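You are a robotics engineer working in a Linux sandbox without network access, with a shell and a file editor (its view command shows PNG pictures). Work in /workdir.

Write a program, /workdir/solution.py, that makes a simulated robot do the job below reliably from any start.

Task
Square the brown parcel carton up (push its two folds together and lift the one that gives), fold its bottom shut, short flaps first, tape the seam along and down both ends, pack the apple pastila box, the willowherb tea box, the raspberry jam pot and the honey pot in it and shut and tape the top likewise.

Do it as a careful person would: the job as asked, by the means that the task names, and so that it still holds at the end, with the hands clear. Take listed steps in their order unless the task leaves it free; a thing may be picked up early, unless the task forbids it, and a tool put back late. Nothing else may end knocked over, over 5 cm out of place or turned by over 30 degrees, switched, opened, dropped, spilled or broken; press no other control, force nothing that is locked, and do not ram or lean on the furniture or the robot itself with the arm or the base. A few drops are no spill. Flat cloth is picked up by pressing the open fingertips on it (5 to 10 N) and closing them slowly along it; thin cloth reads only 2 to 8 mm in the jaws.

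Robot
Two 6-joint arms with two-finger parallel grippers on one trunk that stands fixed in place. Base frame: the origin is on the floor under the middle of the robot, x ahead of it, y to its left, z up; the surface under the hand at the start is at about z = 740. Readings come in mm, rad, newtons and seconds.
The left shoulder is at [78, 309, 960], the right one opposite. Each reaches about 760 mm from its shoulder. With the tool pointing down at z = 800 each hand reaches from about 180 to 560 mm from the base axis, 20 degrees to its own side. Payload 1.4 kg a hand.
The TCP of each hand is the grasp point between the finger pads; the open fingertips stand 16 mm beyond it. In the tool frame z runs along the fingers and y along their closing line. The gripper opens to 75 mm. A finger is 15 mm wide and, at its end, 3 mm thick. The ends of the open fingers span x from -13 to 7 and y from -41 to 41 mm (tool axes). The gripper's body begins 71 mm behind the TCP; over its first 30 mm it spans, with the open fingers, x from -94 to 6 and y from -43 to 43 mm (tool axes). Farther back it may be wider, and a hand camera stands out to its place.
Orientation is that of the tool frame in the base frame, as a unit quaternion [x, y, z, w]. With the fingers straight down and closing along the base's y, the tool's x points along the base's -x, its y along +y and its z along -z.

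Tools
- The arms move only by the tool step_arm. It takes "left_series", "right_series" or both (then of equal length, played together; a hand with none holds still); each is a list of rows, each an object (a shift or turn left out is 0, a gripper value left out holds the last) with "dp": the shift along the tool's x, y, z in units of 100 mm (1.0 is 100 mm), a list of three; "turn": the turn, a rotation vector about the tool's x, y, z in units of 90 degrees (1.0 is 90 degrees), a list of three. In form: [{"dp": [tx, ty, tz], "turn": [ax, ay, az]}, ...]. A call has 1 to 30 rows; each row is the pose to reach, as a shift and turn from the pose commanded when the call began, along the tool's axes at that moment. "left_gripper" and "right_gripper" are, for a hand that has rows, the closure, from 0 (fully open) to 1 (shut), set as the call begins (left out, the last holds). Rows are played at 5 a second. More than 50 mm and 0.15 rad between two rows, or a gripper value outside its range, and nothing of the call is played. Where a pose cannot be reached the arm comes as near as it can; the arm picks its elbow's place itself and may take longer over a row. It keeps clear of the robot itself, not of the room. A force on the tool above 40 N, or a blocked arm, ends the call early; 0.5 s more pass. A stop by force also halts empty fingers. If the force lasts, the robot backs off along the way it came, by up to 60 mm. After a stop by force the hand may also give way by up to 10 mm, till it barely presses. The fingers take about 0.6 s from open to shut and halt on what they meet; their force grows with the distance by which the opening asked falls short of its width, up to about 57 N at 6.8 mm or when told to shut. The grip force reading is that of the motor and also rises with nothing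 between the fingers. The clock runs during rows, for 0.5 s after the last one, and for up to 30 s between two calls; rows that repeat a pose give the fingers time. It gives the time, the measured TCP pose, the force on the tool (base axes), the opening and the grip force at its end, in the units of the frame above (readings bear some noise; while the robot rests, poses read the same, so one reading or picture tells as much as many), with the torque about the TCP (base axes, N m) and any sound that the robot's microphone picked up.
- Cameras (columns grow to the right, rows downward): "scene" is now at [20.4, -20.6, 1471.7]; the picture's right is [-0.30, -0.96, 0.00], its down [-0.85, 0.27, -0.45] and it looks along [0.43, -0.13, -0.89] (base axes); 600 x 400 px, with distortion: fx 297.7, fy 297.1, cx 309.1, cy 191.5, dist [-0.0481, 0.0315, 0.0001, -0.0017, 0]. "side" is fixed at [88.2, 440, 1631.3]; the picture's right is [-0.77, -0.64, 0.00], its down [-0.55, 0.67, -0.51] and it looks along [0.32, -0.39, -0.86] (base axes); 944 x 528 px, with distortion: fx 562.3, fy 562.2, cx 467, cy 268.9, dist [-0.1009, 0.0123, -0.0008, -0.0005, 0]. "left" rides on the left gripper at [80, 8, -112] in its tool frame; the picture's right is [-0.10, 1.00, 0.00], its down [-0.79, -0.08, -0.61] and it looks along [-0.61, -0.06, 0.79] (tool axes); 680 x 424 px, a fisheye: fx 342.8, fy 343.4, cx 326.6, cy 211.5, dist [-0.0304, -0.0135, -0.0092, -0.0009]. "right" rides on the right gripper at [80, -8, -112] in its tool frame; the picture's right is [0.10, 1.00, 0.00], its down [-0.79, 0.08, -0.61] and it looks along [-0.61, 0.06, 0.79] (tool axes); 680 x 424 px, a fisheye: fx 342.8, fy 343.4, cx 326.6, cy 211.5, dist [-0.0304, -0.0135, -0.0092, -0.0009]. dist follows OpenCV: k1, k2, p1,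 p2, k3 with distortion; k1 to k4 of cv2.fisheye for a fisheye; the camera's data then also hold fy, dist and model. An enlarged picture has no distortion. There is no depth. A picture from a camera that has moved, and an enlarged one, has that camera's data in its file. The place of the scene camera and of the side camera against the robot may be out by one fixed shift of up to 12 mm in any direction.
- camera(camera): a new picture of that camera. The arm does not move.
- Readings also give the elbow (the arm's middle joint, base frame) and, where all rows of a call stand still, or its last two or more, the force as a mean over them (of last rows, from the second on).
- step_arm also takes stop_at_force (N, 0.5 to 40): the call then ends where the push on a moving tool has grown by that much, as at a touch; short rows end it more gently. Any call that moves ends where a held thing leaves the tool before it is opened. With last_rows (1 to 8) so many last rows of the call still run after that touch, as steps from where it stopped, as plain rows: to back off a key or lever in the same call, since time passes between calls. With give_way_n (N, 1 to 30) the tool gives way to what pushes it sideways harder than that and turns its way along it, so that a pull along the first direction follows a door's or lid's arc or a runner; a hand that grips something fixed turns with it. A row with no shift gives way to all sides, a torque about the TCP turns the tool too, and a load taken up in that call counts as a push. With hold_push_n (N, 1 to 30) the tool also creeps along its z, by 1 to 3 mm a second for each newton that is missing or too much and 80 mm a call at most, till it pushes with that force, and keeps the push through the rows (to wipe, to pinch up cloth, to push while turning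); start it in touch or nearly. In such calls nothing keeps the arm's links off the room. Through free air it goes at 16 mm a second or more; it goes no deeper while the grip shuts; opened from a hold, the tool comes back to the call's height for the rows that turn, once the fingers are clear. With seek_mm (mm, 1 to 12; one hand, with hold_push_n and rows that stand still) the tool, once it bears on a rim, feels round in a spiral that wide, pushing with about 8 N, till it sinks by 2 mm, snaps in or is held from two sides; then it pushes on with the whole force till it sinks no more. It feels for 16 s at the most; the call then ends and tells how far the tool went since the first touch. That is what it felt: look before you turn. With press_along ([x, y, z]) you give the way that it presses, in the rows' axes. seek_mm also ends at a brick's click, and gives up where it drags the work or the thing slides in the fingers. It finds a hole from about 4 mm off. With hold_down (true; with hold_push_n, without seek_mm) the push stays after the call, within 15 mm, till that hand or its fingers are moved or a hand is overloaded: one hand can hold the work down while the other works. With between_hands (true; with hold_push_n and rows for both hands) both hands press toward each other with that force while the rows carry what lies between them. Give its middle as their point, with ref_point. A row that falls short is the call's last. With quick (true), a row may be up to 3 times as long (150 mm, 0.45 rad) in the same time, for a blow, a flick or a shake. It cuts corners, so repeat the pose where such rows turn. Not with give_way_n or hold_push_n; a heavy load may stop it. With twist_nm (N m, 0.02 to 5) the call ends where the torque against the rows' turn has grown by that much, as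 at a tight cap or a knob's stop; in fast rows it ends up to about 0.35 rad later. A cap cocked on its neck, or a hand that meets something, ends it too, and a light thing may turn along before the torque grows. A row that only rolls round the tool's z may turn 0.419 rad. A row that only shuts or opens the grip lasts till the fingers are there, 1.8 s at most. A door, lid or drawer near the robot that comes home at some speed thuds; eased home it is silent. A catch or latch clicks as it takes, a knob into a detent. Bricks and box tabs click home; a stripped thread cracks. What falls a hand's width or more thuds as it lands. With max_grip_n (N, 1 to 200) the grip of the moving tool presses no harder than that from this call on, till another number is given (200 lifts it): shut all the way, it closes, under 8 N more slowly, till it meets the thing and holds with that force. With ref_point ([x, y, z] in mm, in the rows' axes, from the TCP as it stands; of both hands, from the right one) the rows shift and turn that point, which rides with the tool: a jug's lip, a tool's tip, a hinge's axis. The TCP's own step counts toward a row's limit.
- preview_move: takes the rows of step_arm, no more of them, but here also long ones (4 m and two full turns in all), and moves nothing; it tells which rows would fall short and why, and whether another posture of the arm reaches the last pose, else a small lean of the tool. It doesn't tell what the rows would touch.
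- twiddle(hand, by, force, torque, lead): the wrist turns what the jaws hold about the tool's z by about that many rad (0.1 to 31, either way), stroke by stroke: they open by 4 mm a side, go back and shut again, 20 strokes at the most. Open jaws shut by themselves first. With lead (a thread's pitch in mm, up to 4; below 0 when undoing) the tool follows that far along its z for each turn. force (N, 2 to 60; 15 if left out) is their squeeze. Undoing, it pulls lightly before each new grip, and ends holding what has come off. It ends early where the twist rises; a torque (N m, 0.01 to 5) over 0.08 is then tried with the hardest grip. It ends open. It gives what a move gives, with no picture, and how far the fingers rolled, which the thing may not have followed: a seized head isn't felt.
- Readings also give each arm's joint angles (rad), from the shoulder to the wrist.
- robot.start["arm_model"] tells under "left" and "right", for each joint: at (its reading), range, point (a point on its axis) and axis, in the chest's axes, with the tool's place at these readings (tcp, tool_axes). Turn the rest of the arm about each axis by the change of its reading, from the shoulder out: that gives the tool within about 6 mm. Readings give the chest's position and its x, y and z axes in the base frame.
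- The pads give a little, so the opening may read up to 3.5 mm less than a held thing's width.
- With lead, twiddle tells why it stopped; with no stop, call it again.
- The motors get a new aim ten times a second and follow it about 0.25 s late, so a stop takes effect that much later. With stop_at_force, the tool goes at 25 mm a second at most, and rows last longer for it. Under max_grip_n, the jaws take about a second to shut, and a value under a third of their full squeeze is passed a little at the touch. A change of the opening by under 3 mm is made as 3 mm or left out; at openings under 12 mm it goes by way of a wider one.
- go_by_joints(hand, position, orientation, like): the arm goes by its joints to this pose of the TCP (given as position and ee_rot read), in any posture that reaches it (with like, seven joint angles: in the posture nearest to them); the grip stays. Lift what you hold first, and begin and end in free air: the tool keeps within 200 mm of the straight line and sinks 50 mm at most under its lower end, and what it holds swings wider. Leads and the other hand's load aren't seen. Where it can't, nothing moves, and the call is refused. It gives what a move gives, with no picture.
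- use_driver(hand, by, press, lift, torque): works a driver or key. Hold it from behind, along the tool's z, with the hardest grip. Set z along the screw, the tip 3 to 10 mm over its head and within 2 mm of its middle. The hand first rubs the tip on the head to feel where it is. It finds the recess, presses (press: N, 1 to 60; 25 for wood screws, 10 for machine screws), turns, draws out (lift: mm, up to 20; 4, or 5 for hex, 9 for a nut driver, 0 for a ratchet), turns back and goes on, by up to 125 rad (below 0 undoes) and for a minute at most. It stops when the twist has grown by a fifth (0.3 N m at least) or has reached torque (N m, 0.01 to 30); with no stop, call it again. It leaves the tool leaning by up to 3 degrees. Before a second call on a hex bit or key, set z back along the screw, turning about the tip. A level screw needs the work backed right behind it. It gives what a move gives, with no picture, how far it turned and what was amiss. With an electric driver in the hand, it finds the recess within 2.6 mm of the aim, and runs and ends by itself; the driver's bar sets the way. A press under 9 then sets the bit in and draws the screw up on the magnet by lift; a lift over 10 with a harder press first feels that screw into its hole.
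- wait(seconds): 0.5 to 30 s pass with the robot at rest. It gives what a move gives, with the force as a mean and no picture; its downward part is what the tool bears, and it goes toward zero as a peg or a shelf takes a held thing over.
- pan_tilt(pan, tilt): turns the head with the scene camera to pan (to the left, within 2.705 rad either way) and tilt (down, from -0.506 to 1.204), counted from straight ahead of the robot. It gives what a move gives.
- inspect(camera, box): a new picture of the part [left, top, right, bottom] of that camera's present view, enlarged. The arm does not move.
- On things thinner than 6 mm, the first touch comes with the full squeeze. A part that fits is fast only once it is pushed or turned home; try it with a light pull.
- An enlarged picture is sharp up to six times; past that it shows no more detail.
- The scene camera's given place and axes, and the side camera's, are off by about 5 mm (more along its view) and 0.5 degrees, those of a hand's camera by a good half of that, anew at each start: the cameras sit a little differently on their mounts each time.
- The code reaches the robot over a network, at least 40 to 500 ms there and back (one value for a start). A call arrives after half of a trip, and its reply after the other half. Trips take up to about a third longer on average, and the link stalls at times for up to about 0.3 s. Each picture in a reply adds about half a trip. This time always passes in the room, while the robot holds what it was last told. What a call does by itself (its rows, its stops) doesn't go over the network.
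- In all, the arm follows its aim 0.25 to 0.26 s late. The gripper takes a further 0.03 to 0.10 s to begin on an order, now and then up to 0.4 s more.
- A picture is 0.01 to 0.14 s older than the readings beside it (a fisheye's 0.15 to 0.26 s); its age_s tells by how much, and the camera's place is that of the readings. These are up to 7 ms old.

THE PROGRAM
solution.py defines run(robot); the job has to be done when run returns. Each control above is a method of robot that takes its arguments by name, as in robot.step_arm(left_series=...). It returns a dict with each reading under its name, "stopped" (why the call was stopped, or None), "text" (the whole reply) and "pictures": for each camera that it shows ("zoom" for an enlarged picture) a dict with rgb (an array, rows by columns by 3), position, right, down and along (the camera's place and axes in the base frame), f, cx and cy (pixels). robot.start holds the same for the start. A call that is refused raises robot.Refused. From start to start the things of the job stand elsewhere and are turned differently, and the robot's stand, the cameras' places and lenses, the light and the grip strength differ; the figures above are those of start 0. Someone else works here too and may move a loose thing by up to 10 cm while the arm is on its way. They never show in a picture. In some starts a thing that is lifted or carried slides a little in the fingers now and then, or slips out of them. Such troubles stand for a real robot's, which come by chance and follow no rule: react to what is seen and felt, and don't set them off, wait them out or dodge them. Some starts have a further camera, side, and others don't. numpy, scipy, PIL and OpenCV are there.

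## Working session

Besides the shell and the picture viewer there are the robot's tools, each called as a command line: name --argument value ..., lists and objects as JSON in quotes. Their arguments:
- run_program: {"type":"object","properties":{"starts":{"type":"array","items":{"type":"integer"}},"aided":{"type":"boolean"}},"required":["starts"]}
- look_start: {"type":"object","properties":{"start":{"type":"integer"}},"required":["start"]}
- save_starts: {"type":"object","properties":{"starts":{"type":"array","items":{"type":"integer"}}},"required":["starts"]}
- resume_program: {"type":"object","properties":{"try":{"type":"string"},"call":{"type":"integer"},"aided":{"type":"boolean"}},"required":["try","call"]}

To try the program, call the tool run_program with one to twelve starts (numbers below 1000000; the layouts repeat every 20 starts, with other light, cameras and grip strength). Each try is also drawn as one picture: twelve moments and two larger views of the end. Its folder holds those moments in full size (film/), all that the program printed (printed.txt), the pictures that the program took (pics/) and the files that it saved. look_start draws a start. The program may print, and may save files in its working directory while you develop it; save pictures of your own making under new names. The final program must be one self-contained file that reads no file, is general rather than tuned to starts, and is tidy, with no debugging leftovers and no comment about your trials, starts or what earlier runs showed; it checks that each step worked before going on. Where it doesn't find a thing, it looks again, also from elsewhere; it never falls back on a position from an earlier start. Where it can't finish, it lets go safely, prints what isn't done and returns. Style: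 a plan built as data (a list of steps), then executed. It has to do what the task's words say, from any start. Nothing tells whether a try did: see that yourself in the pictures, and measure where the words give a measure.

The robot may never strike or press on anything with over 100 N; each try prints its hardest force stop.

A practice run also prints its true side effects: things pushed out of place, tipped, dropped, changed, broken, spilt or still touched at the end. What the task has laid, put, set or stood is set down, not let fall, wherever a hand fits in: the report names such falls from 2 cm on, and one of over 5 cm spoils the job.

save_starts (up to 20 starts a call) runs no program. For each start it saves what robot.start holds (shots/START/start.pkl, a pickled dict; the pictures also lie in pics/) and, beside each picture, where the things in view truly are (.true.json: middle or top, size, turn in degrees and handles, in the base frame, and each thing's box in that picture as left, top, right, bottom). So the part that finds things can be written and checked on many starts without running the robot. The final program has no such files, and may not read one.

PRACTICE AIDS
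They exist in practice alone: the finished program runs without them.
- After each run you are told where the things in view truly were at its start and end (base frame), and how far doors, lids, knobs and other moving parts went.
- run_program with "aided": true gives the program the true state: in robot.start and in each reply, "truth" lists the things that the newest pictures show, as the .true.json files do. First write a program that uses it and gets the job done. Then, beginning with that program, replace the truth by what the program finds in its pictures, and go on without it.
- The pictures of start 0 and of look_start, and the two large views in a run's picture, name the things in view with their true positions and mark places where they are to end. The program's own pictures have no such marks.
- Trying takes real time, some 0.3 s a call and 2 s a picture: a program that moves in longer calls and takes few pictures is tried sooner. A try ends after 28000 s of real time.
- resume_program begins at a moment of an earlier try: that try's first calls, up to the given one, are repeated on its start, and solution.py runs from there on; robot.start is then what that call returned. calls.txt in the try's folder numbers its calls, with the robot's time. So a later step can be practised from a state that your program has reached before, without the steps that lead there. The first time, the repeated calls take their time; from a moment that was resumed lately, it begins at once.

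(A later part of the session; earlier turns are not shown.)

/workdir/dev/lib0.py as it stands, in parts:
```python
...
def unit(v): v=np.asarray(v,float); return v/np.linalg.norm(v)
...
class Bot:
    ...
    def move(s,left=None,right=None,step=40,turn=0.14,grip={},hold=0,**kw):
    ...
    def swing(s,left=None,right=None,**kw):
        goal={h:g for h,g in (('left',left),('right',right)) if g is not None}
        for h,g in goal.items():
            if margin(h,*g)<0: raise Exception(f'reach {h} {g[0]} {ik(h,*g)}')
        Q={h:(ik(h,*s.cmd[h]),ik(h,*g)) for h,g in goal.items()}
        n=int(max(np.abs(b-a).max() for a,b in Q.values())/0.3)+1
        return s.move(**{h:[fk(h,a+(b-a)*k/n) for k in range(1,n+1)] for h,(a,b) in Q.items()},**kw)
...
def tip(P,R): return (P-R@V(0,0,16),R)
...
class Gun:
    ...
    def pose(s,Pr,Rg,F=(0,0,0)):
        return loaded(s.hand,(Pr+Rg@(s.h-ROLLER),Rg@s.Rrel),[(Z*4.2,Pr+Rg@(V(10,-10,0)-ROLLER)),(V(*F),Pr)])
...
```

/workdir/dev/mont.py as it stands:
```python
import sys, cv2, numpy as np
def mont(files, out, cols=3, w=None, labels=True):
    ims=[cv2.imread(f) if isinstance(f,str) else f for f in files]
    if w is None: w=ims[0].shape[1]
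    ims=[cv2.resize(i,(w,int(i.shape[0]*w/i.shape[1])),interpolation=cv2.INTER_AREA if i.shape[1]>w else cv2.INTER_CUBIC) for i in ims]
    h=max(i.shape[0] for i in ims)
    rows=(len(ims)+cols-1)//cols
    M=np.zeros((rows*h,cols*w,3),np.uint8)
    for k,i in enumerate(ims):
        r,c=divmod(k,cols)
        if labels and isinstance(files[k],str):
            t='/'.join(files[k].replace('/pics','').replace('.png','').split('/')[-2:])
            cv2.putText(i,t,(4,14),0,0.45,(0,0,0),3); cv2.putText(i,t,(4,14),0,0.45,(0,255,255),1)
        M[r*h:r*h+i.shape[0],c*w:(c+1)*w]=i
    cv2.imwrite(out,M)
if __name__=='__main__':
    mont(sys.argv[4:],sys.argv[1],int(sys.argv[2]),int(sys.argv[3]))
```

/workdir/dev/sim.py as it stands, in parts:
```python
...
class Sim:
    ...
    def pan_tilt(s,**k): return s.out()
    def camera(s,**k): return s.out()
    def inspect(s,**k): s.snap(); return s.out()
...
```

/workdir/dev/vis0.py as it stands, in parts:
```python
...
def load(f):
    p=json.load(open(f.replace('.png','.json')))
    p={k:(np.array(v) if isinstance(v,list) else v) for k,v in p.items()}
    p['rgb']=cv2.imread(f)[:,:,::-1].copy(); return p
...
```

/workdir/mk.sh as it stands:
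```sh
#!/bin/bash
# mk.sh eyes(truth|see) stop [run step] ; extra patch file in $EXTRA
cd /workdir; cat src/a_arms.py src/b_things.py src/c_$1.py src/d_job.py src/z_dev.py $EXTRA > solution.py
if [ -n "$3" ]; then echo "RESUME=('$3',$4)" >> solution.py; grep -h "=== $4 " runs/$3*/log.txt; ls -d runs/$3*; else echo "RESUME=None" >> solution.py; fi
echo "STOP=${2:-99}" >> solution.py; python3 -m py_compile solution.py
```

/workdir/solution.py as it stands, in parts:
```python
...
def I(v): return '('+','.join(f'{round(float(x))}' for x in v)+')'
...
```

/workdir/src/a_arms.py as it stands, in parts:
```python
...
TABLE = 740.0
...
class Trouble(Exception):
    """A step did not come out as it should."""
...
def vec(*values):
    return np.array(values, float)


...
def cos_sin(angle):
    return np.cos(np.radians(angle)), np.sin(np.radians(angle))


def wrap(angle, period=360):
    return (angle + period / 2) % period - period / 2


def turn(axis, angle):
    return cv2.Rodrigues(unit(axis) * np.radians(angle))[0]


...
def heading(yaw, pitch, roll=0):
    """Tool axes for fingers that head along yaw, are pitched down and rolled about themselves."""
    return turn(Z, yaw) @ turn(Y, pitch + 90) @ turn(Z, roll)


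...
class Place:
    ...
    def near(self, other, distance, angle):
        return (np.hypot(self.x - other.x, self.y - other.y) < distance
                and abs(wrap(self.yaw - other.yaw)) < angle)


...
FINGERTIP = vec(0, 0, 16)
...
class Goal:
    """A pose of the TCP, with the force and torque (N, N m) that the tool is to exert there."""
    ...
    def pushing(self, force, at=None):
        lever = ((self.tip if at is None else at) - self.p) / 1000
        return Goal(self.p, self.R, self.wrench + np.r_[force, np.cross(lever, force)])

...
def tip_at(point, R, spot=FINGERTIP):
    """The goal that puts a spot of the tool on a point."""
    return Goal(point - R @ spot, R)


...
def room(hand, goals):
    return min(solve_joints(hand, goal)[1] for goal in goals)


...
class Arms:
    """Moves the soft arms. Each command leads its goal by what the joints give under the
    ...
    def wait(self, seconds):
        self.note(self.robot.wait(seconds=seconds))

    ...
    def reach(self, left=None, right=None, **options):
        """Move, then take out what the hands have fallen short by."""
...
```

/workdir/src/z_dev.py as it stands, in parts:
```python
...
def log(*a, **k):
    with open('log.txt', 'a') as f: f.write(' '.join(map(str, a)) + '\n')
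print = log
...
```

```bash
cd /workdir && cat > src/b_things.py <<'E'


# ---------------------------------------------------------------- the things

LENGTH, WIDTH, FLAP, CARD = 200.0, 140.0, 70.0, 3.5
SHORT_HINGE, LONG_HINGE = 47.0, 50.5                  # from the middle of the walls
MIDDLE_HEIGHT = {"bottom": 121.0, "top": 54.0}        # with that end of the carton up


@dataclass
class Carton:
    """Lying, the place is the middle of the wall on the table; standing, that of the footprint."""
    place: Place
    end_up: str = ""                                  # "" while it lies, "bottom" or "top"
    corner: float = 2.0                               # the angle at its folds, 90 when square
    flaps: tuple = (0.0, 0.0, 0.0, 0.0)               # upper left, right, far, near; 90 when shut

    def at(self, x=0.0, y=0.0, z=0.0):
        """A point of the standing carton, z counted from its shut upper face."""
        return self.place.at(x, y, MIDDLE_HEIGHT[self.end_up] + LONG_HINGE + CARD + z)


@dataclass
class Good:
    name: str
    size: tuple                                       # across the jaws, along them, height
    colour: str
    squeeze: float
    slot: tuple                                       # x and y of its foot in the carton
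    hand_yaw: float                                   # of the hand in the carton
    lean: tuple                                       # of the hand toward x and y there

    @property
    def round(self):
        return self.size[0] == self.size[1]


PASTILA = Good("apple pastila box", (45, 110, 35), "pink", 12, (38, 36), -90, (-13, 0))
TEA = Good("willowherb tea box", (45, 75, 70), "green", 12, (-36, 50), -90, (11, 0))
JAM = Good("raspberry jam pot", (52, 52, 74), "red", 25, (-35, -64), 0, (0, 12))
HONEY = Good("honey pot", (52, 52, 74), "yellow", 25, (35, -64), -180, (0, 12))
BOARD = 8.0

# The tape gun's own frame: x toward its nose, z up while it lies on its side plate.
GUN_HEIGHT, GUN_WEIGHT = 29.0, 4.2
GUN_MASS_CENTRE, ROLLER, ROLLER_RADIUS = vec(10, -10, 0), vec(141.5, -50.5, 0), 12.0
HANDLE_MIDDLE, HANDLE_NECK = vec(-80, -17.3, -5), vec(-46, -17.3, -5)
E
cat > src/c_truth.py <<'E'


class Eyes:
    def __init__(self, robot):
        self.robot = robot; self.dir = None
    def look(self, P, k=2.3):
        d = P - vec(0, 0, 1472); a = vec(np.arctan2(d[1], d[0]), min(1.2, np.arctan2(-d[2], np.hypot(d[0], d[1]))))
        if self.dir is None or np.abs(a - self.dir).max() > 0.06:
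            self.robot.pan_tilt(pan=float(a[0]), tilt=float(a[1])); self.dir = a
        self.robot.inspect(camera="scene", box=[int(309 - 300 / k), int(200 - 200 / k), int(309 + 300 / k), int(200 + 200 / k)])
        self.robot.camera(camera="scene")
        return {k.replace('brown parcel carton', '').strip(): t for k, t in self.robot.T.items() if t['n'] == self.robot.n}
    def carton(self, guess):
        T = self.look(guess.place.at(0, -60 if guess.corner < 20 else 0, 0 if guess.corner < 20 else 100))
        if getattr(self.robot.robot, 'dry', False) is True: return self.robot.robot.find('carton', guess)
        lw = T['left wall']['now'] if 'left wall' in T else T['right wall']['now'] if 'right wall' in T else 180 - T['back wall']['now']
        c = T['']; yaw = wrap(c['yaw'] + 90, 180)
        if not guess.end_up: return Carton(Place(*c['centre'][:2], yaw), "", lw)
        C = (vec(*c['centre']) + vec(*T['back wall']['centre'])) / 2
        fl = [T.get(f'{k} {guess.end_up} flap', {}).get('now', g) for k, g in zip(('left', 'right') + (('back', 'front') if guess.end_up == 'bottom' else ('front', 'back')), guess.flaps)]
        if abs(C[2] - TABLE - MIDDLE_HEIGHT[guess.end_up]) > 12: raise Trouble(f'carton not standing {C}')
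        return Carton(Place(*C[:2], yaw), guess.end_up, lw, tuple(fl))
    def gun(self, guess):
        T = self.look(guess.at())
        if getattr(self.robot.robot, 'dry', False) is True: return self.robot.robot.find('gun', guess)
        g = T['red tape gun']; return Place(*g['centre'][:2], g['yaw'])
    def good(self, good, guess):
        T = self.look(guess.at())
        if getattr(self.robot.robot, 'dry', False) is True: return self.robot.robot.find(good.name, guess)
        g = T[good.name]; return Place(*g['centre'][:2], wrap(g['yaw'] + 90, 180))
E
cat > src/d_job.py <<'E'


# ---------------------------------------------------------------- the job

PARKED = {"left": Goal(vec(280, 480, 980), heading(35, 80)),
          "right": Goal(vec(190, -570, 990), heading(-65, 80))}
# Where the arms reach best for each part of the work.
LYING_PLACE = Place(420, -250, 0)
FOLDING_PLACE = Place(425, -195, 0)
PACKING_PLACE = Place(340, -135, 33)
GUN_PLACE = Place(418, -554, 42)


class Job:
    """What is known of the robot and the things while the plan runs."""

    def __init__(self, robot):
        self.arms, self.eyes = Arms(robot), Eyes(robot)
        self.carton = Carton(Place(440, -160))
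        self.gun = self.gun_home = Place(470, -560)
        self.gun_grasp = None

    def see_carton(self, **expected):
        self.carton = self.eyes.carton(replace(self.carton, **expected))
        return self.carton.place

    def see_gun(self):
        self.gun = self.eyes.gun(self.gun)
        return self.gun

    def approach(self, place, see, hover, **options):
        """Bring the hands to their hover goals at a thing, till it is seen to have stayed put."""
        for _ in range(3):
            self.arms.swing(**hover(place), **options)
            place, before = see(), place
            if place.near(before, 12, 6):
                break
        return place


def check(condition, complaint):
    if not condition:
        raise Trouble(complaint)


def prodding(hand, place, point, lean, spot=FINGERTIP):
    """A fingertip on a point, from the hand's own side: the jaws lie along the place's y and the
    hand leans outward. It is pitched as steeply as the arm's reach allows."""
    tilt = place.R @ turn(X, -lean if hand == "left" else lean)
    goals = [tip_at(point, tilt @ heading(0, pitch), spot) for pitch in range(86, 40, -3)]
    return max(goals, key=lambda goal: min(room(hand, [goal]), 0.3))


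def from_end(place, side, lean, tipped=0.0, flip=1):
    """Tool axes for a hand at the carton's left (1) or right (-1) end with the jaws across the
    carton, leaning outward, the fingers tipped away from the robot. With flip -1 the sloping
    edge of the fingers is on the outside."""
    (c, s), (ct, st) = cos_sin(lean), cos_sin(tipped)
    down, outward = vec(st, 0, -ct), side * Y
    x, z = flip * (outward * c + down * s), down * c - outward * s
    return place.R @ np.c_[x, np.cross(z, x), z]


def look_around(job):
    job.arms.swing(**PARKED)
    job.gun_home = job.see_gun()
    job.see_carton()


def open_carton(job):
    """Push the two folds together and lift the right one, which gives, till the walls stand."""
    arms, gape = job.arms, 15
    upper_finger = vec(4, gape / 2 + 2.5, 16)       # level with the fold when the other is on the table

    def tips(place, corner=0.0, gap=0.0, heights=(0.0, 0.0), force=0.0, down=0.0):
        c, s = cos_sin(corner)
        left = place.at(-10, LENGTH / 2 + gap, heights[0])
        right = place.at(-10, -LENGTH / 2 - WIDTH * c - gap, WIDTH * s + heights[1])
        push = unit(left - right) * force
        return {"left": prodding("left", place, left, 30).pushing(-push * vec(1, 1, 0) - Z * down),
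                "right": prodding("right", place, right, 24, upper_finger).pushing(
                    push - Z * (0 if corner else down))}

    place = job.approach(job.carton.place, job.see_carton, lambda at: tips(at, 0, 14, (115, 90)),
                         jaws={"left": 0, "right": gape})
    arms.reach(**tips(place, 0, 14, (20, 28)))
    arms.move(**tips(place, 0, 14, (-8, 0)), step=10)
    low = (arms.pose("left").tip[2] - TABLE,
           (arms.pose("right").p + arms.pose("right").R @ upper_finger)[2] - TABLE)
    for force in (7, 12, 18):
        arms.move(**tips(place, 0, -3, low, force, 2), step=10)
    for corner in (12, 25, 40, 55):
        arms.move(**tips(place, corner, -3, (low[0], 0), 14, 3), step=10)
    lifted = (low[0] + 10, 6)
    arms.move(**tips(place, 70, -3, lifted, 10, 3), step=12)
    arms.move(**tips(LYING_PLACE, 80, -3, lifted, 9, 3), step=12)
    arms.move(**tips(LYING_PLACE, 92, -3, (low[0], 0), 7, 3), step=12)
    job.carton = Carton(LYING_PLACE, "", 92)


def set_corners(job):
    """Press the walls over beyond the square and hold them there, so that they spring back to it."""
    arms, place = job.arms, job.see_carton()

    def fold(corner, height=0.0):
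        c, s = cos_sin(corner)
        return prodding("right", place, place.at(-10, -LENGTH / 2 - WIDTH * c, WIDTH * s + height), 24,
                        vec(4, 10, 16))

    def top(corner, height=0.0):
        c, s = cos_sin(corner)
        return tip_at(place.at(0, 10 - WIDTH * c, 2 * CARD + WIDTH * s + height), from_end(place, 1, 45))

    beside = prodding("left", place, place.at(-10, 150, 40), 40)
    arms.move(right=fold(92).pushing(-Z * 3), left=Goal(arms.goal["left"].p, arms.goal["left"].R), step=15)
    arms.move(left=[beside, tip_at(place.at(0, 170, 180), top(90).R), top(110, 35)])
    arms.move(right=[fold(a).pushing(-Z * 3) for a in (102, 112)], step=12, jaws={"left": 50})
    arms.move(left=top(112).pushing(-Z * 3), step=15)
    arms.move(left=[top(a).pushing(-Z * 6) for a in (124, 135)], right=[fold(112, 20), fold(95, 50)], step=12)
    arms.wait(8)
    arms.move(left=[top(120), top(105), top(90, 5), top(90, 50)], step=12)
    arms.swing(**PARKED)
    job.see_carton(corner=90)


def stand_carton(job):
    """Lift it between two fingertips near its bottom end, so that it swings that end up."""
    arms = job.arms

    def axle(place, x, z, skew, gap=0.0, force=0.0):
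        ends = {"left": place.at(x, 104 + gap, z) + skew, "right": place.at(x, -104 - gap, z) - skew}
        inward = unit(ends["right"] - ends["left"]) * force
        return {"left": prodding("left", place, ends["left"], 40).pushing(inward + Z * force / 7),
                "right": prodding("right", place, ends["right"], 35).pushing(-inward + Z * force / 7)}

    place = job.approach(job.carton.place, job.see_carton, lambda at: axle(at, -30, 190, -10 * Z, 40),
                         jaws={"left": 0, "right": 0})
    place = Place(*place.at(0, -WIDTH / 2 * cos_sin(job.carton.corner)[0])[:2], place.yaw)
    arms.reach(**axle(place, -30, 76, -8 * Z, 20))
    arms.move(**axle(place, -30, 76, -8 * Z, -2, 3), step=8)
    arms.move(**axle(place, -30, 110, -8 * Z, -2, 3), step=10)
    arms.move(**axle(FOLDING_PLACE, 0, 200, -5 * X, -2, 3), step=15)
    arms.move(**axle(FOLDING_PLACE, 0, 146, -8 * X, -2, 3), step=8)
    arms.move(**axle(FOLDING_PLACE, 0, 146, -8 * X, 30), step=10)
    job.see_carton(place=FOLDING_PLACE, end_up="bottom")


def on_short_flap(carton, side, angle, radius, gap=0.0, force=0.0):
    """Fingertips on the outer face of a short flap."""
    c, s = cos_sin(angle)
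    outward = vec(0, side * c, s)
    spot = vec(0, side * (101.75 - radius * s), radius * c - 2 * CARD) + outward * (gap + 3)
    R = (from_end(carton.place, 1, 60) if side > 0
         else from_end(carton.place, -1, 37, 38 - angle * 20 / 90, -1))
    return tip_at(carton.at(*spot), R).pushing(-carton.place.R @ outward * force)


def across_short_flaps(carton, y, z, lean=37, force=0.0):
    """The right hand's fingertips over the left short flap and its heel over the right one."""
    goal = tip_at(carton.at(-12, y, z), from_end(carton.place, -1, lean, 18, -1))
    return goal.pushing(-Z * force).pushing(-Z * force, carton.at(-12, y - 110, z))


def on_long_flap(carton, side, angle, y=68, radius=45, force=0.0):
    """The left hand's jaws about the left corner of the far (1) or near (-1) long flap."""
    c, s = cos_sin(angle)
    hinge = vec(side * 71.75, y, -CARD)
    goal = tip_at(carton.at(*(hinge + radius * vec(-side * s, 0, c))),
                  from_end(carton.place, 1, 72, side * angle))
    return goal.pushing(-Z * force, carton.at(*hinge))


def fold_short_flaps(job):
    """Fold both at once, then let the right hand hold both down."""
    arms = job.arms

    def hover(place):
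        carton = replace(job.carton, place=place)
        return {"left": on_short_flap(carton, 1, 0, 48, 35), "right": on_short_flap(carton, -1, 0, 48, 35)}

    job.approach(job.carton.place, job.see_carton, hover, jaws={"left": 45, "right": 0})
    carton = job.carton
    arms.reach(on_short_flap(carton, 1, 0, 50, 15), on_short_flap(carton, -1, 0, 50, 15))
    for angle, force in ((0, 0), (20, 2), (45, 3), (70, 3), (88, 3)):
        arms.move(*(on_short_flap(carton, side, angle, 50, 0, force) for side in (1, -1)), step=10)
    arms.move(on_short_flap(carton, 1, 90, 32, 0, 5), across_short_flaps(carton, 0, 14, 40), step=12)
    arms.move(right=across_short_flaps(carton, 45, 14, 40), step=12)
    arms.move(right=across_short_flaps(carton, 52, -2, 37, 2), step=10)
    arms.move(left=[on_short_flap(carton, 1, 45, 50, 30), on_short_flap(carton, 1, 0, 55, 40)], step=20)


def fold_long_flap(job, side):
    """Take a long flap by its corner and crease it over the short ones."""
    arms, carton = job.arms, job.carton
    arms.reach(left=on_long_flap(carton, side, 0, 135, 52), jaws={"left": 52})
    arms.move(left=on_long_flap(carton, side, 0), step=15)
    arms.move(jaws={"left": 0}, hold=2)
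    arms.move(left=[on_long_flap(carton, side, a, force=1) for a in (12, 24, 35)], step=10)
    if side > 0:
        arms.move(right=[across_short_flaps(carton, 45, 60), across_short_flaps(carton, 20, 100),
                         across_short_flaps(carton, -60, 90)], step=20)
    arms.move(left=[on_long_flap(carton, side, a, force=2) for a in (50, 68, 85)], step=10, hold=8)
    arms.move(left=[on_long_flap(carton, side, 65, force=1), on_long_flap(carton, side, 42)], step=15)
    arms.move(jaws={"left": 19}, hold=2)
    arms.move(left=on_long_flap(carton, side, 42, 135, 55), step=20)
    flaps = (75, 75, 38, 0) if side > 0 else (80, 80, 38, 38)
    if side > 0:
        arms.swing(right=PARKED["right"])
    job.see_carton(flaps=flaps)


PLAN = [
    ("look round", look_around),
    ("open the carton", open_carton),
    ("square it", set_corners),
    ("stand it bottom up", stand_carton),
    ("fold the short bottom flaps", fold_short_flaps),
    ("fold the far bottom flap", fold_long_flap, 1),
    ("fold the near bottom flap", fold_long_flap, -1),
]
E
cat > dev/dry2.py <<'E'
"""ideal dry run with clearance report: dry2.py START [verbose]"""
import sys, os, pickle, runpy, json, glob, numpy as np
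from scipy.spatial.transform import Rotation as Rot
L={}; exec(open('/workdir/dev/lib0.py').read()+open('/workdir/dev/clear.py').read(),L)
S=runpy.run_path('/workdir/solution.py'); G=S['run'].__globals__
Place=S['Place']
def one(n):
    st=pickle.load(open(f'/workdir/shots/{n}/start.pkl','rb')); st['pictures']={}
    T={t['name']:t for f in glob.glob(f'/workdir/shots/{n}/pics/*.true.json') for t in json.load(open(f))['things']}
    goods={k:T[k] for k in ('apple pastila box','willowherb tea box','raspberry jam pot','honey pot')}
    class Mock:
        class Refused(Exception): pass
        dry=True; seen=set()
        def __init__(s): s.start=st; s.s=dict(st,text='',stopped=None)
        def find(s,k,guess):
            first=k not in s.seen; s.seen.add(k)
            if k=='carton': c=T['brown parcel carton']; return S['Carton'](Place(*c['centre'][:2],c['yaw']+90)) if first else guess
            if k=='gun': g=T.get('red tape gun',dict(centre=[470,-560],yaw=(-25,0,29)[n%3])); return Place(*g['centre'][:2],g['yaw']) if first else guess
            goods.pop(k,0); return Place(*T[k]['centre'][:2],T[k]['yaw']+90)
        def step_arm(s,**k):
            for h in ('left','right'):
                if h+'_series' in k:
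                    g=arms[0].goal[h]; s.s[h+'_position']=list(g.p); s.s[h+'_ee_rot']=list(Rot.from_matrix(g.R).as_quat()); nn=len(k[h+'_series'])
                    if h+'_gripper' in k: s.s[h+'_opening']=75*(1-k[h+'_gripper'])
            s.s['clock']+=nn*.2+.8
            if worst:
                w=min(worst)
                if w[0]<25: G['log']('   !! gap',w)
            worst.clear(); return dict(s.s)
        def __getattr__(s,n): return lambda **k: dict(s.s)
    arms=[None]; worst=[]; m=Mock()
    def lead(self,hand,goal):
        arms[0]=self; out=lead0(self,hand,goal); job=self.robot.job
        try: A={h:L['armsph'](h,(g.p,g.R),m.s[h+'_opening']) for h,g in self.goal.items()}
        except TypeError: return out
        if job.gun_grasp is not None:
            g=self.goal['right']; Rg=g.R@job.gun_grasp.R.T; A['right']+=L['gunsph'](g.p+Rg@(S['ROLLER']-job.gun_grasp.p),Rg)
        worst.append(L['gap'](A['left'],A['right']))
        O=[(np.array([0,0,z]),45,'trunk') for z in range(850,1400,50)]+[(np.array([700+(z-740)*.3,y,z]),10,'card') for y in range(-175,260,30) for z in range(760,1050,30)]
        for k,t in goods.items():
            R=L['rv'](L['Z'],t['yaw']); a,b,c=t['size']; f=.7 if a==b else 1
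            O+=[(np.array(t['centre'])+R@np.array([i*(a/2-10)*f,j*(b/2-10)*f,c/2-10]),12,k[:5]) for i in(-1,0,1) for j in(-1,1)]
        w=L['gap'](A[hand],O); worst.append((w[0]+10,*w[1:],'+10'))
        worst.append(min((round(max(c[0]-160,c[2]-850)-r)+10,nm,'shelf+10') for c,r,nm in A[hand]))
        worst.append(min((round(c[2]-740-r)+10,nm,'table+10') for c,r,nm in A[hand] if nm not in('finger','roll','roller','handle')))
        return out
    S['Arms'].lead=lead; G['check']=lambda *a: None
    os.makedirs('/tmp/dry',exist_ok=True); os.chdir('/tmp/dry'); open('log.txt','w'); S['run'](m)
    ls=open('log.txt').read().split('\n'); print('START',n)
    for i,l in enumerate(ls):
        if '!!' in l: print(l,'  ',next(x for x in ls[i:]+['[end'] if x.startswith('['))[:28])
        elif not l.startswith(('[','===')) or 'end' in l or os.environ.get('V'): print(l[:170])
lead0=S['Arms'].lead
for n in sys.argv[1:]: one(int(n))
E
./mk.sh truth 99 && time python3 dev/dry2.py 0 9 19
```

```text
START 0
   !! gap (11, 'cam', 'honey', '+10')    [11] open_carton:439 L(503,-
   !! gap (-11, 'cam', 'honey', '+10')    [12] open_carton:440 L(503,-
   !! gap (-3, 'cam', 'honey', '+10')    [13] open_carton:444 L(496,-
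   !! gap (6, 'cam', 'honey', '+10')    [14] open_carton:444 L(496,-
   !! gap (6, 'cam', 'honey', '+10')    [15] open_carton:444 L(496,-
   !! gap (6, 'cam', 'honey', '+10')    [16] open_carton:446 L(496,-
   !! gap (6, 'cam', 'honey', '+10')    [17] open_carton:446 L(496,-
   !! gap (6, 'cam', 'honey', '+10')    [18] open_carton:446 L(496,-
   !! gap (6, 'cam', 'honey', '+10')    [19] open_carton:446 L(496,-
   !! gap (6, 'cam', 'honey', '+10')    [20] open_carton:448 L(496,-
   !! gap (22, 'cam', 'honey', '+10')    [21] open_carton:449 L(410,-
   !! reach left (420,-211,898) q(-50,65,32,46,117,31) -0.03    [32] set_corners:474 L(420,-
   !! reach left (434,-197,950) q(-48,59,31,53,116,29) -0.19    [33] set_corners:475 L(282,4
   !! gap (14, 'finger', 'finger')    [59] fold_short_flaps:541 R(
   !! gap (23, 'finger', 'finger')    [60] fold_short_flaps:542 L(
=== 7 @82 end t=119 cpu=2

START 9
   !! gap (15, 'plate', 'honey', '+10')    [11] open_carton:439 L(364,-
   !! gap (10, 'plate', 'honey', '+10')    [12] open_carton:440 L(364,-
   !! gap (18, 'plate', 'honey', '+10')    [13] open_carton:444 L(371,-
   !! gap (24, 'plate', 'honey', '+10')    [20] open_carton:448 L(371,-
   !! reach left (420,-211,898) q(-50,65,32,46,117,31) -0.03    [32] set_corners:474 L(420,-
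   !! reach left (434,-197,950) q(-48,59,31,53,116,29) -0.19    [33] set_corners:475 L(282,4
   !! gap (14, 'finger', 'finger')    [59] fold_short_flaps:541 R(
   !! gap (23, 'finger', 'finger')    [60] fold_short_flaps:542 L(
=== 7 @82 end t=119 cpu=4

START 19
   !! gap (-1, 'plate', 'honey', '+10')    [11] open_carton:439 L(430,-
   !! gap (-8, 'plate', 'honey', '+10')    [12] open_carton:440 L(430,-
   !! gap (1, 'plate', 'honey', '+10')    [13] open_carton:444 L(427,-
   !! gap (4, 'plate', 'honey', '+10')    [14] open_carton:444 L(427,-
   !! gap (4, 'plate', 'honey', '+10')    [15] open_carton:444 L(427,-
   !! gap (4, 'plate', 'honey', '+10')    [16] open_carton:446 L(427,-
   !! gap (4, 'plate', 'honey', '+10')    [17] open_carton:446 L(427,-
   !! gap (4, 'plate', 'honey', '+10')    [18] open_carton:446 L(427,-
   !! gap (4, 'plate', 'honey', '+10')    [19] open_carton:446 L(427,-
   !! gap (-2, 'plate', 'honey', '+10')    [20] open_carton:448 L(427,-
   !! gap (8, 'plate', 'honey', '+10')    [21] open_carton:449 L(410,-
   !! gap (15, 'plate', 'honey', '+10')    [27] set_corners:469 L(420,-
   !! reach left (420,-211,898) q(-50,65,32,46,117,31) -0.03    [32] set_corners:474 L(420,-
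   !! reach left (434,-197,950) q(-48,59,31,53,116,29) -0.19    [33] set_corners:475 L(282,4
   !! gap (14, 'finger', 'finger')    [59] fold_short_flaps:541 R(
   !! gap (23, 'finger', 'finger')    [60] fold_short_flaps:542 L(
=== 7 @82 end t=118 cpu=6

real	0m5.665s
user	0m5.660s
sys	0m0.101s
```

```bash
cd /workdir && cat > /tmp/s6.py <<'E'
import runpy,json,glob,numpy as np
globals().update(runpy.run_path('solution.py'))
PTS=np.array([(x,y,z) for x in(6,-27,-60,-94) for y in(-46,0,46) for z in(-71,-88)]+[(x,y,z) for x in(72,94) for y in(-19,19) for z in(-108,-130)]+[(x,y,-49) for x in(6,-45,-94) for y in(-27,27)],float)
def clear(g,obs):
    P=g.p+PTS@g.R.T
    return min(np.maximum(np.hypot(*(P[:,:2]-c).T)-r,P[:,2]-top).min() for c,r,top in obs)
for n in range(20):
    T={t['name']:t for f in glob.glob(f'/workdir/shots/{n}/pics/*.true.json') for t in json.load(open(f))['things']}
    c=T['brown parcel carton']; pl=Place(*c['centre'][:2],c['yaw']+90); obs=[(np.array(T['honey pot']['centre'][:2]),27,822)]
    print(n,*[I([clear(prodding('left',pl,pl.at(x,112,0),lean),obs) for x in(-40,-15,10,35)]) for lean in(18,25)])
E
python3 /tmp/s6.py
```

```text
(no output)
```

```bash
cd /workdir && cat log.txt; rm log.txt
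```

```text
0 (7,-1,3,6) (0,-10,-6,-4)
1 (35,36,43,52) (26,26,38,40)
2 (34,35,40,48) (24,26,33,43)
3 (14,13,16,27) (5,4,10,23)
4 (3,4,4,4) (-5,-4,-5,-6)
5 (62,62,62,62) (51,52,52,52)
6 (-10,-12,-14,-12) (-15,-17,-14,-9)
7 (21,23,22,22) (10,13,13,12)
8 (2,16,23,21) (-6,17,9,11)
9 (31,10,4,6) (27,4,-4,-4)
10 (-10,-11,-12,-14) (-8,-17,-9,-16)
11 (35,42,52,53) (25,33,37,37)
12 (27,23,24,31) (13,16,13,22)
13 (22,21,24,31) (13,12,17,26)
14 (43,42,47,55) (33,33,41,49)
15 (63,64,65,65) (53,54,56,56)
16 (37,43,53,57) (27,34,38,40)
17 (79,67,62,63) (70,58,51,53)
18 (11,13,15,29) (1,4,6,22)
19 (-10,-5,-9,-3) (-17,-11,-15,-7)
```

```bash
cd /workdir && python3 - <<'E'
s=open('src/d_job.py').read()
s=s.replace('''LYING_PLACE = Place(420, -250, 0)''','''FLAT_PLACE = Place(415, -210, 0)
LYING_PLACE = Place(410, -225, 0)''').replace('Place(418, -554, 42)','Place(420, -620, 38)')
s=s.replace('''def open_carton(job):''','''def shift_gun(job, to):
    """Carry the gun by the middle of its handle to another place on the table."""
    arms = job.arms

    def handle(place, height=0.0):
        return Goal(place.at(*HANDLE_MIDDLE) + Z * (GUN_HEIGHT + height), heading(place.yaw, 90))

    def carried(place, height):
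        return handle(place, height).pushing(Z * GUN_WEIGHT, place.at(*GUN_MASS_CENTRE))

    place = job.approach(job.gun, job.see_gun, lambda at: {"right": handle(at, 85)}, jaws={"right": 62})
    arms.reach(right=handle(place, 25), step=20)
    arms.move(right=handle(place), step=15)
    arms.move(jaws={"right": 0}, hold=3, max_grip_n=200)
    arms.move(right=[carried(place, 30), carried(to, 30)], step=20)
    arms.move(right=[carried(to, 3), handle(to, -2)], step=10)
    arms.move(jaws={"right": 62}, hold=2)
    arms.move(right=handle(to, 90))
    job.gun = to


def slide_flat_carton(job):
    """Draw the flat carton with two fingertips to where both hands have room at its folds."""
    arms = job.arms

    def fingers(place, height, force=0.0):
        return tip_at(place.at(0, -70, 2 * CARD + height), heading(place.yaw, 90)).pushing(-Z * force)

    place = job.approach(job.carton.place, job.see_carton, lambda at: {"right": fingers(at, 85)},
                         jaws={"right": 75})
    arms.move(right=[fingers(place, 15), fingers(place, 0, 6)], step=15)
    arms.move(right=fingers(FLAT_PLACE, 0, 6), step=12)
    arms.move(right=fingers(FLAT_PLACE, 70), step=20)
    job.see_carton(place=FLAT_PLACE)


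def open_carton(job):''')
s=s.replace('''    ("open the carton", open_carton),''','''    ("lay the tape gun ready", shift_gun, GUN_PLACE),
    ("slide the flat carton clear", slide_flat_carton),
    ("open the carton", open_carton),''')
s=s.replace("2 * CARD + WIDTH * s + height), from_end(place, 1, 45))","2 * CARD + WIDTH * s + height), from_end(place, 1, 55))")
open('src/d_job.py','w').write(s)
s=open('dev/dry2.py').read()
s=s.replace("        w=L['gap'](A[hand],O)","        if job.gun_grasp is None and job.carton.corner<20 and job.gun is not job.gun_home and np.linalg.norm(goal.p-job.gun.at())>150: O+=[(job.gun.at(35.5+45*np.cos(a),7.5+45*np.sin(a),48),10,'gun') for a in np.arange(0,6.3,.3)]\n        w=L['gap'](A[hand],O)")
open('dev/dry2.py','w').write(s)
E
./mk.sh truth 99 && python3 dev/dry2.py 6 19
cat > last.sh <<'E'
#!/bin/bash
# last.sh [k-th last run] [grep pattern]
cd /workdir; d=$(ls -d runs/* | sort -V | tail -${1:-1} | head -1); echo "#### $d"; grep -E "${2:-.}" $d/log.txt | cut -c1-${CUT:-200}
E
cat > pic.sh <<'E'
#!/bin/bash
# pic.sh k cols width n1 n2 ... (call numbers; none = all zooms)
cd /workdir; d=$(ls -d runs/* | sort -V | tail -${1:-1} | head -1); c=$2; w=$3; shift 3
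if [ $# = 0 ]; then f=$(ls $d/v*_zoom.png | tail -${N:-16}); else f=$(for n in "$@"; do ls $d/v$(printf %03d $n)_*.png; done); fi
rm -f view/a.png; python3 dev/mont.py view/a.png $c $w $f
E
chmod +x pic.sh
```

```text
START 6
   !! gap (22, 'plate', 'honey', '+10')    [32] open_carton:476 L(405,-
   !! gap (20, 'plate', 'honey', '+10')    [33] open_carton:477 L(405,-
   !! gap (18, 'plate', 'gun', '+10')    [34] open_carton:481 L(405,-
   !! gap (18, 'plate', 'gun', '+10')    [35] open_carton:481 L(405,-
   !! gap (18, 'plate', 'gun', '+10')    [36] open_carton:481 L(405,-
   !! gap (3, 'plate', 'honey', '+10')    [48] set_corners:506 L(410,-
   !! gap (24, 'cam', 'honey', '+10')    [51] set_corners:509 L(410,-
   !! gap (14, 'finger', 'finger')    [80] fold_short_flaps:578 R(
   !! gap (23, 'finger', 'finger')    [81] fold_short_flaps:579 L(
=== 9 @103 end t=141 cpu=3

START 19
   !! gap (17, 'plate', 'honey', '+10')    [31] open_carton:476 L(405,-
   !! gap (14, 'plate', 'honey', '+10')    [32] open_carton:477 L(405,-
   !! gap (18, 'plate', 'gun', '+10')    [33] open_carton:481 L(405,-
   !! gap (18, 'plate', 'gun', '+10')    [34] open_carton:481 L(405,-
   !! gap (18, 'plate', 'gun', '+10')    [35] open_carton:481 L(405,-
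   !! gap (5, 'plate', 'honey', '+10')    [47] set_corners:506 L(410,-
   !! gap (14, 'finger', 'finger')    [79] fold_short_flaps:578 R(
   !! gap (23, 'finger', 'finger')    [80] fold_short_flaps:579 L(
=== 9 @102 end t=140 cpu=4
```

```bash
cd /workdir && sed -i 's/prodding("left", place, left, 30)/prodding("left", place, left, 23 + corner \/ 10)/; s/place.at(-10, 150, 40), 40)/place.at(-10, 122, 60), 32)/' src/d_job.py && ./mk.sh truth 99
```

```text
(no output)
```

run_program --starts '[6]' --aided true

```text
start 6: the program ran to its end; ended at 106 s after 70 calls; force stops 0; side effects: none; picture: runs/045_start6/film.png
truly, at the start (base frame, mm): brown parcel carton middle [432.0, -151.0, 742.0], turned -80.0 degrees; apple pastila box middle [479.0, 97.0, 765.0], turned -73.0 degrees; brown parcel carton inside top [388.0, -159.0, 813.0], turned -80.0 degrees; willowherb tea box middle [560.0, 122.0, 783.0], turned -73.0 degrees; raspberry jam pot middle [382.0, 113.0, 785.0], turned -73.0 degrees; honey pot middle [408.0, 29.0, 785.0], turned -73.0 degrees; brown parcel carton left bottom flap middle [346.0, -136.0, 748.0], turned to 0.0 degrees (shut 90.0, open 0.0); brown parcel carton front bottom flap middle [347.0, -166.0, 742.0], turned to 0.0 degrees (shut 90.0, open 0.0); brown parcel carton left wall middle [427.0, -121.0, 748.0], turned to 2.0 degrees (shut 90.0, open 0.0); brown parcel carton back bottom flap middle [372.0, -304.0, 751.0], turned to 0.0 degrees (shut 90.0, open 0.0); brown parcel carton back wall middle [457.0, -288.0, 751.0], turned to 178.0 degrees (shut 90.0, open 0.0); brown parcel carton left top flap middle [508.0, -106.0, 748.0], turned to 0.0 degrees (shut 90.0, open 0.0); brown parcel carton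 right bottom flap middle [381.0, -333.0, 744.0], turned to -0.0 degrees (shut 90.0, open 0.0); brown parcel carton front top flap middle [517.0, -135.0, 742.0], turned to 0.0 degrees (shut 90.0, open 0.0); brown parcel carton right wall middle [462.0, -318.0, 744.0], turned to 2.0 degrees (shut 90.0, open 0.0); brown parcel carton back top flap middle [542.0, -273.0, 751.0], turned to 0.0 degrees (shut 90.0, open 0.0)
truly, at the end (base frame, mm): brown parcel carton middle [313.0, -177.0, 742.0], turned -87.0 degrees; apple pastila box middle [479.0, 97.0, 765.0], turned -73.0 degrees; brown parcel carton inside top [268.0, -179.0, 813.0], turned -87.0 degrees; willowherb tea box middle [560.0, 122.0, 783.0], turned -73.0 degrees; raspberry jam pot middle [382.0, 113.0, 785.0], turned -73.0 degrees; honey pot middle [408.0, 29.0, 785.0], turned -73.0 degrees; brown parcel carton left top flap middle [391.0, -71.0, 814.0], turned to 1.1 degrees (shut 90.0, open 0.0); brown parcel carton right top flap middle [400.0, -274.0, 814.0], turned to 0.0 degrees (shut 90.0, open 0.0); brown parcel carton back top flap middle [399.0, -171.0, 885.0], turned to 0.2 degrees (shut 90.0, open 0.0); brown parcel carton left wall middle [308.0, -74.0, 814.0], turned to 90.8 degrees (shut 90.0, open 0.0); brown parcel carton right wall middle [317.0, -277.0, 814.0], turned to 90.8 degrees (shut 90.0, open 0.0); brown parcel carton back wall middle [313.0, -175.0, 885.0], turned to 89.2 degrees (shut 90.0, open 0.0); brown parcel carton front top flap middle [399.0, -173.0, 742.0], turned to 1.0 degrees (shut 90.0, open 0.0); brown parcel carton left bottom flap middle [226.0, -78.0, 814.0], turned to 0.0 degrees (shut 90.0, open 0.0); parcel goods board middle [472.0, 94.0, 744.0],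 turned -73.0 degrees; brown parcel carton right bottom flap middle [235.0, -281.0, 814.0], turned to 0.3 degrees (shut 90.0, open 0.0)
truly, parts that move: brown parcel carton left bottom flap turns from 90 (shut) to 0 (open) degrees: 0 at the start, 0 to 0 on the way, 0 at the end; brown parcel carton front bottom flap turns from 90 (shut) to 0 (open) degrees: 0 at the start, 0 to 0.1 on the way, 0.1 at the end; brown parcel carton left wall turns from 90 (shut) to 0 (open) degrees: 2 at the start, 2 to 135 on the way, 90.8 at the end; brown parcel carton back bottom flap turns from 90 (shut) to 0 (open) degrees: 0 at the start, 0 to 0 on the way, 0 at the end; brown parcel carton back wall turns from 90 (shut) to 0 (open) degrees: 178 at the start, 45 to 178 on the way, 89.2 at the end; brown parcel carton left top flap turns from 90 (shut) to 0 (open) degrees: 0 at the start, 0 to 1.1 on the way, 1.1 at the end; brown parcel carton right bottom flap turns from 90 (shut) to 0 (open) degrees: -0 at the start, -0 to 0.3 on the way, 0.3 at the end; brown parcel carton front top flap turns from 90 (shut) to 0 (open) degrees: 0 at the start, 0 to 1 on the way, 1 at the end
```

```bash
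cd /workdir && ./last.sh | head -70
```

```text
#### runs/045_start6
=== 0 @0 look round t=0 cpu=0
[1] look_around:419 L(283,481,964) e(1,-1,-1) F(2,0,0) o75 R(193,-575,973) e(2,-3,-2) F(0,2,-1) o75 | c(432,-151,742) y10 t0
=== 1 @7 lay the tape gun ready t=4 cpu=1
[8] approach:388 R(370,-580,834) e(0,0,1) F(-4,2,0) o62 | c(432,-151,742) y10 t0
[12] shift_gun:435 R(369,-580,773) e(-1,0,0) F(0,-1,0) o62 | c(432,-151,742) y10 t0
[13] shift_gun:436 R(369,-580,750) e(-1,0,2) F(0,0,0) o62 | c(432,-151,742) y10 t0
[14] shift_gun:437 R(368,-582,749) e(-1,-2,1) F(1,-1,2) o22 | c(432,-151,742) y10 t0
[15] shift_gun:438 R(369,-685,783) e(2,-2,5) F(-2,2,-4) o22 | c(432,-151,742) y10 t0
[16] shift_gun:439 R(367,-684,750) e(-1,-1,4) F(-1,1,3) o22 | c(432,-151,742) y10 t0
[17] shift_gun:440 R(364,-680,747) e(-4,3,1) F(-1,3,3) o62 | c(432,-151,742) y10 t0
[18] shift_gun:441 R(367,-681,837) e(-1,1,-1) F(0,1,0) o62 | c(432,-151,742) y10 t0
=== 2 @18 slide the flat carton clear t=23 cpu=1
[19] approach:388 R(442,-218,828) e(-2,2,-4) F(4,1,-1) o75 | c(432,-151,742) y10 t0
[23] slide_flat_carton:454 R(443,-217,750) e(-2,3,3) F(0,0,8) o75 | c(432,-151,743) y10 t1
[24] slide_flat_carton:455 R(424,-272,751) e(9,8,4) F(4,3,6) o75 | c(425,-199,744) y1 t1
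[25] slide_flat_carton:456 R(413,-277,815) e(-2,3,-2) F(1,0,-2) o75 | c(423,-200,742) y0 t0
=== 3 @28 open the carton t=34 cpu=1
[29] approach:388 L(413,-87,856) e(0,-1,1) F(-2,1,1) o0 R(416,-464,828) e(-1,-1,1) F(1,1,0) o15 | c(423,-200,742) y0 t0
[32] open_carton:476 L(412,-89,761) e(-1,-3,1) F(-1,2,1) o0 R(417,-465,766) e(0,-2,2) F(0,0,0) o15 | c(423,-200,742) y0 t0
[33] open_carton:476 L(411,-86,758) e(-2,0,-2) F(0,1,-1) o0 R(418,-464,763) e(1,-1,-1) F(-4,2,1) o15 | c(423,-200,742) y0 t0
[34] open_carton:477 L(411,-86,744) e(-2,0,12) F(-1,2,5) o0 R(416,-463,740) e(-1,0,4) F(0,-2,7) o15 | c(423,-200,742) y0 t0
[35] open_carton:481 L(414,-104,746) e(1,-1,2) F(-4,10,3) o0 R(415,-447,741) e(-2,0,1) F(0,-9,3) o15 | c(424,-193,742) y0 t0
[36] open_carton:481 L(414,-106,747) e(1,-3,3) F(-2,14,4) o0 R(415,-444,741) e(-2,2,1) F(2,-15,3) o14 | c(424,-193,742) y0 t0
[37] open_carton:481 L(414,-107,747) e(1,-4,4) F(-2,20,3) o0 R(415,-441,741) e(-2,5,1) F(0,-19,4) o14 | c(424,-193,742) y0 t0
[38] open_carton:483 L(414,-106,747) e(1,-3,4) F(4,10,2) o0 R(412,-441,761) e(-5,2,-4) F(2,-17,-1) o14 | c(423,-193,742) y-1 t0 lw10
[39] open_carton:483 L(414,-106,747) e(1,-3,4) F(3,11,5) o0 R(413,-430,796) e(-4,3,0) F(2,-15,4) o14 | c(423,-193,742) y-1 t0 lw25
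[40] open_carton:483 L(414,-105,747) e(1,-2,4) F(3,12,3) o0 R(411,-397,838) e(-6,16,12) F(3,-14,9) o15 | c(423,-194,742) y-1 t0 lw49
[41] open_carton:483 L(413,-138,759) e(0,-35,16) F(0,1,-1) o0 R(401,-325,872) e(-16,62,21) F(0,-3,4) o15 | c(417,-230,749) y-4 t4 lw100
[42] open_carton:485 L(408,-132,754) e(-5,-29,1) F(2,0,-2) o0 R(401,-315,874) e(-16,39,0) F(0,-2,1) o15 | c(414,-230,742) y-3 t0 lw100
[43] open_carton:486 L(400,-145,755) e(0,-17,2) F(1,3,-1) o0 R(393,-329,876) e(-11,26,-4) F(3,-4,0) o15 | c(407,-241,743) y-4 t0 lw100
[44] open_carton:487 L(399,-138,747) e(-1,-10,3) F(0,6,4) o0 R(398,-313,872) e(-6,13,-4) F(2,-4,2) o15 | c(409,-242,742) y-3 t0 lw106
=== 4 @44 square it t=58 cpu=1
[48] set_corners:505 L(402,-135,747) e(2,-7,3) F(1,-1,2) o0 R(397,-340,876) e(-1,5,-1) F(2,-1,4) o15 | c(409,-242,742) y-3 t0 lw97
[49] set_corners:506 L(411,-182,912) e(-1,2,-1) F(0,3,-1) o0 | c(409,-242,742) y-3 t0 lw97
[50] set_corners:507 L(412,-182,912) e(0,2,-1) F(-1,2,1) o50 R(396,-293,865) e(-4,5,-1) F(1,-1,4) o15 | c(409,-242,742) y-3 t0 lw115
[51] set_corners:508 L(412,-177,873) e(0,2,-4) F(0,0,4) o50 | c(409,-243,742) y-3 t0 lw126
[52] set_corners:509 L(421,-135,855) e(6,-2,9) F(2,0,7) o50 R(398,-337,924) e(0,1,-2) F(0,0,0) o15 | c(409,-242,754) y-3 t7 lw135
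[54] set_corners:511 L(412,-229,941) e(2,3,4) F(2,-2,0) o50 | c(409,-243,742) y-3 t0 lw92
[55] set_corners:512 L(281,481,964) e(-2,-1,-1) F(3,1,1) o50 R(190,-570,974) e(-1,2,0) F(1,-2,0) o15 | c(409,-243,742) y-3 t0 rw92
=== 5 @57 stand it bottom up t=88 cpu=1
[58] approach:388 L(386,-98,921) e(0,-1,1) F(-1,2,0) o0 R(369,-385,940) e(-3,0,0) F(-1,2,0) o0 | c(409,-243,742) y-3 t0 lw92
[61] stand_carton:529 L(386,-115,808) e(0,0,0) F(0,2,2) o0 R(371,-362,822) e(-2,1,-2) F(-3,1,0) o0 | c(409,-243,742) y-3 t0 lw92
[62] stand_carton:529 R(371,-363,822) e(-1,0,-2) F(-3,1,2) o0 | c(409,-243,742) y-3 t0 lw92
[63] stand_carton:530 L(385,-139,816) e(1,-2,8) F(0,3,0) o0 R(376,-340,826) e(2,1,2) F(2,-7,-1) o0 | c(412,-243,742) y-3 t0 lw96
[64] stand_carton:531 L(384,-140,839) e(-1,-2,-3) F(0,2,-2) o0 R(375,-337,861) e(1,4,3) F(1,-3,0) o0 | c(397,-249,759) y-4 t8 lw101
[65] stand_carton:532 L(420,-96,936) e(0,-3,-4) F(-1,4,-2) o0 R(428,-295,944) e(-2,2,4) F(-2,-2,-1) o0 | c(358,-197,872) y-9 t64 lw102
[66] stand_carton:533 L(419,-96,895) e(2,-3,9) F(0,3,2) o0 R(434,-294,895) e(1,3,9) F(-4,-1,0) o0 | c(368,-201,837) y-7 t55 lw103
[67] stand_carton:534 L(417,-62,882) e(0,-1,-4) F(1,-1,0) o0 R(438,-328,891) e(5,1,5) F(-1,1,-1) o0 | c(313,-177,742) y3 t0 lw91
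TROUBLE carton not standing [ 313.  -176.   813.5]
```

```bash
cd /workdir && python3 - <<'E'
s=open('src/d_job.py').read()
a=s.index("    for force in (7, 12, 18):"); b=s.index("    job.carton = Carton(LYING_PLACE")
s=s[:a]+'''    arms.move(**tips(place, 0, -3, low, 18, 2), step=10)
    extra = 0.0
    for corner, force, at in ((20, 14, place), (38, 11, place), (52, 8, place), (64, 6, place),
                              (76, 5, LYING_PLACE), (90, 4, LYING_PLACE)):
        arms.move(**tips(at, corner, -3, (low[0], 0), force + extra, 3), step=10)
        too_long = (np.linalg.norm(arms.pose("left").tip - arms.pose("right").tip)
                    - np.linalg.norm(arms.goal["left"].tip - arms.goal["right"].tip))
        extra = np.clip(extra + 0.12 * (too_long + 5), -2, 8)
'''+s[b:]
a=s.index("    place = job.approach(job.carton.place, job.see_carton, lambda at: axle"); b=s.index("    job.see_carton(place=FOLDING_PLACE")
s=s[:a]+'''    place = job.approach(job.carton.place, job.see_carton, lambda at: axle(at, -38, 190, 0 * Z, 40),
                         jaws={"left": 0, "right": 0})
    place = Place(*place.at(0, -WIDTH / 2 * cos_sin(job.carton.corner)[0])[:2], place.yaw)
    skew = -2 - 0.5 * (90 - job.carton.corner)
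    arms.reach(**axle(place, -38, 73, skew * Z, 20))
    arms.move(**axle(place, -38, 73, skew * Z, 0, 3), step=8)
    arms.move(**axle(place, -38, 110, skew * Z, 0, 3), step=10)
    arms.move(**axle(FOLDING_PLACE, -75, 185, skew * X, 0, 3), step=15)
    for x, z in ((-65, 168), (-35, 166), (0, 154)):
        arms.move(**axle(FOLDING_PLACE, x, z, skew * X, 0, 3), step=8)
    arms.move(**axle(FOLDING_PLACE, 0, 156, skew * X, 30), step=10)
'''+s[b:]
open('src/d_job.py','w').write(s)
E
./mk.sh truth 99
```

```text
(no output)
```

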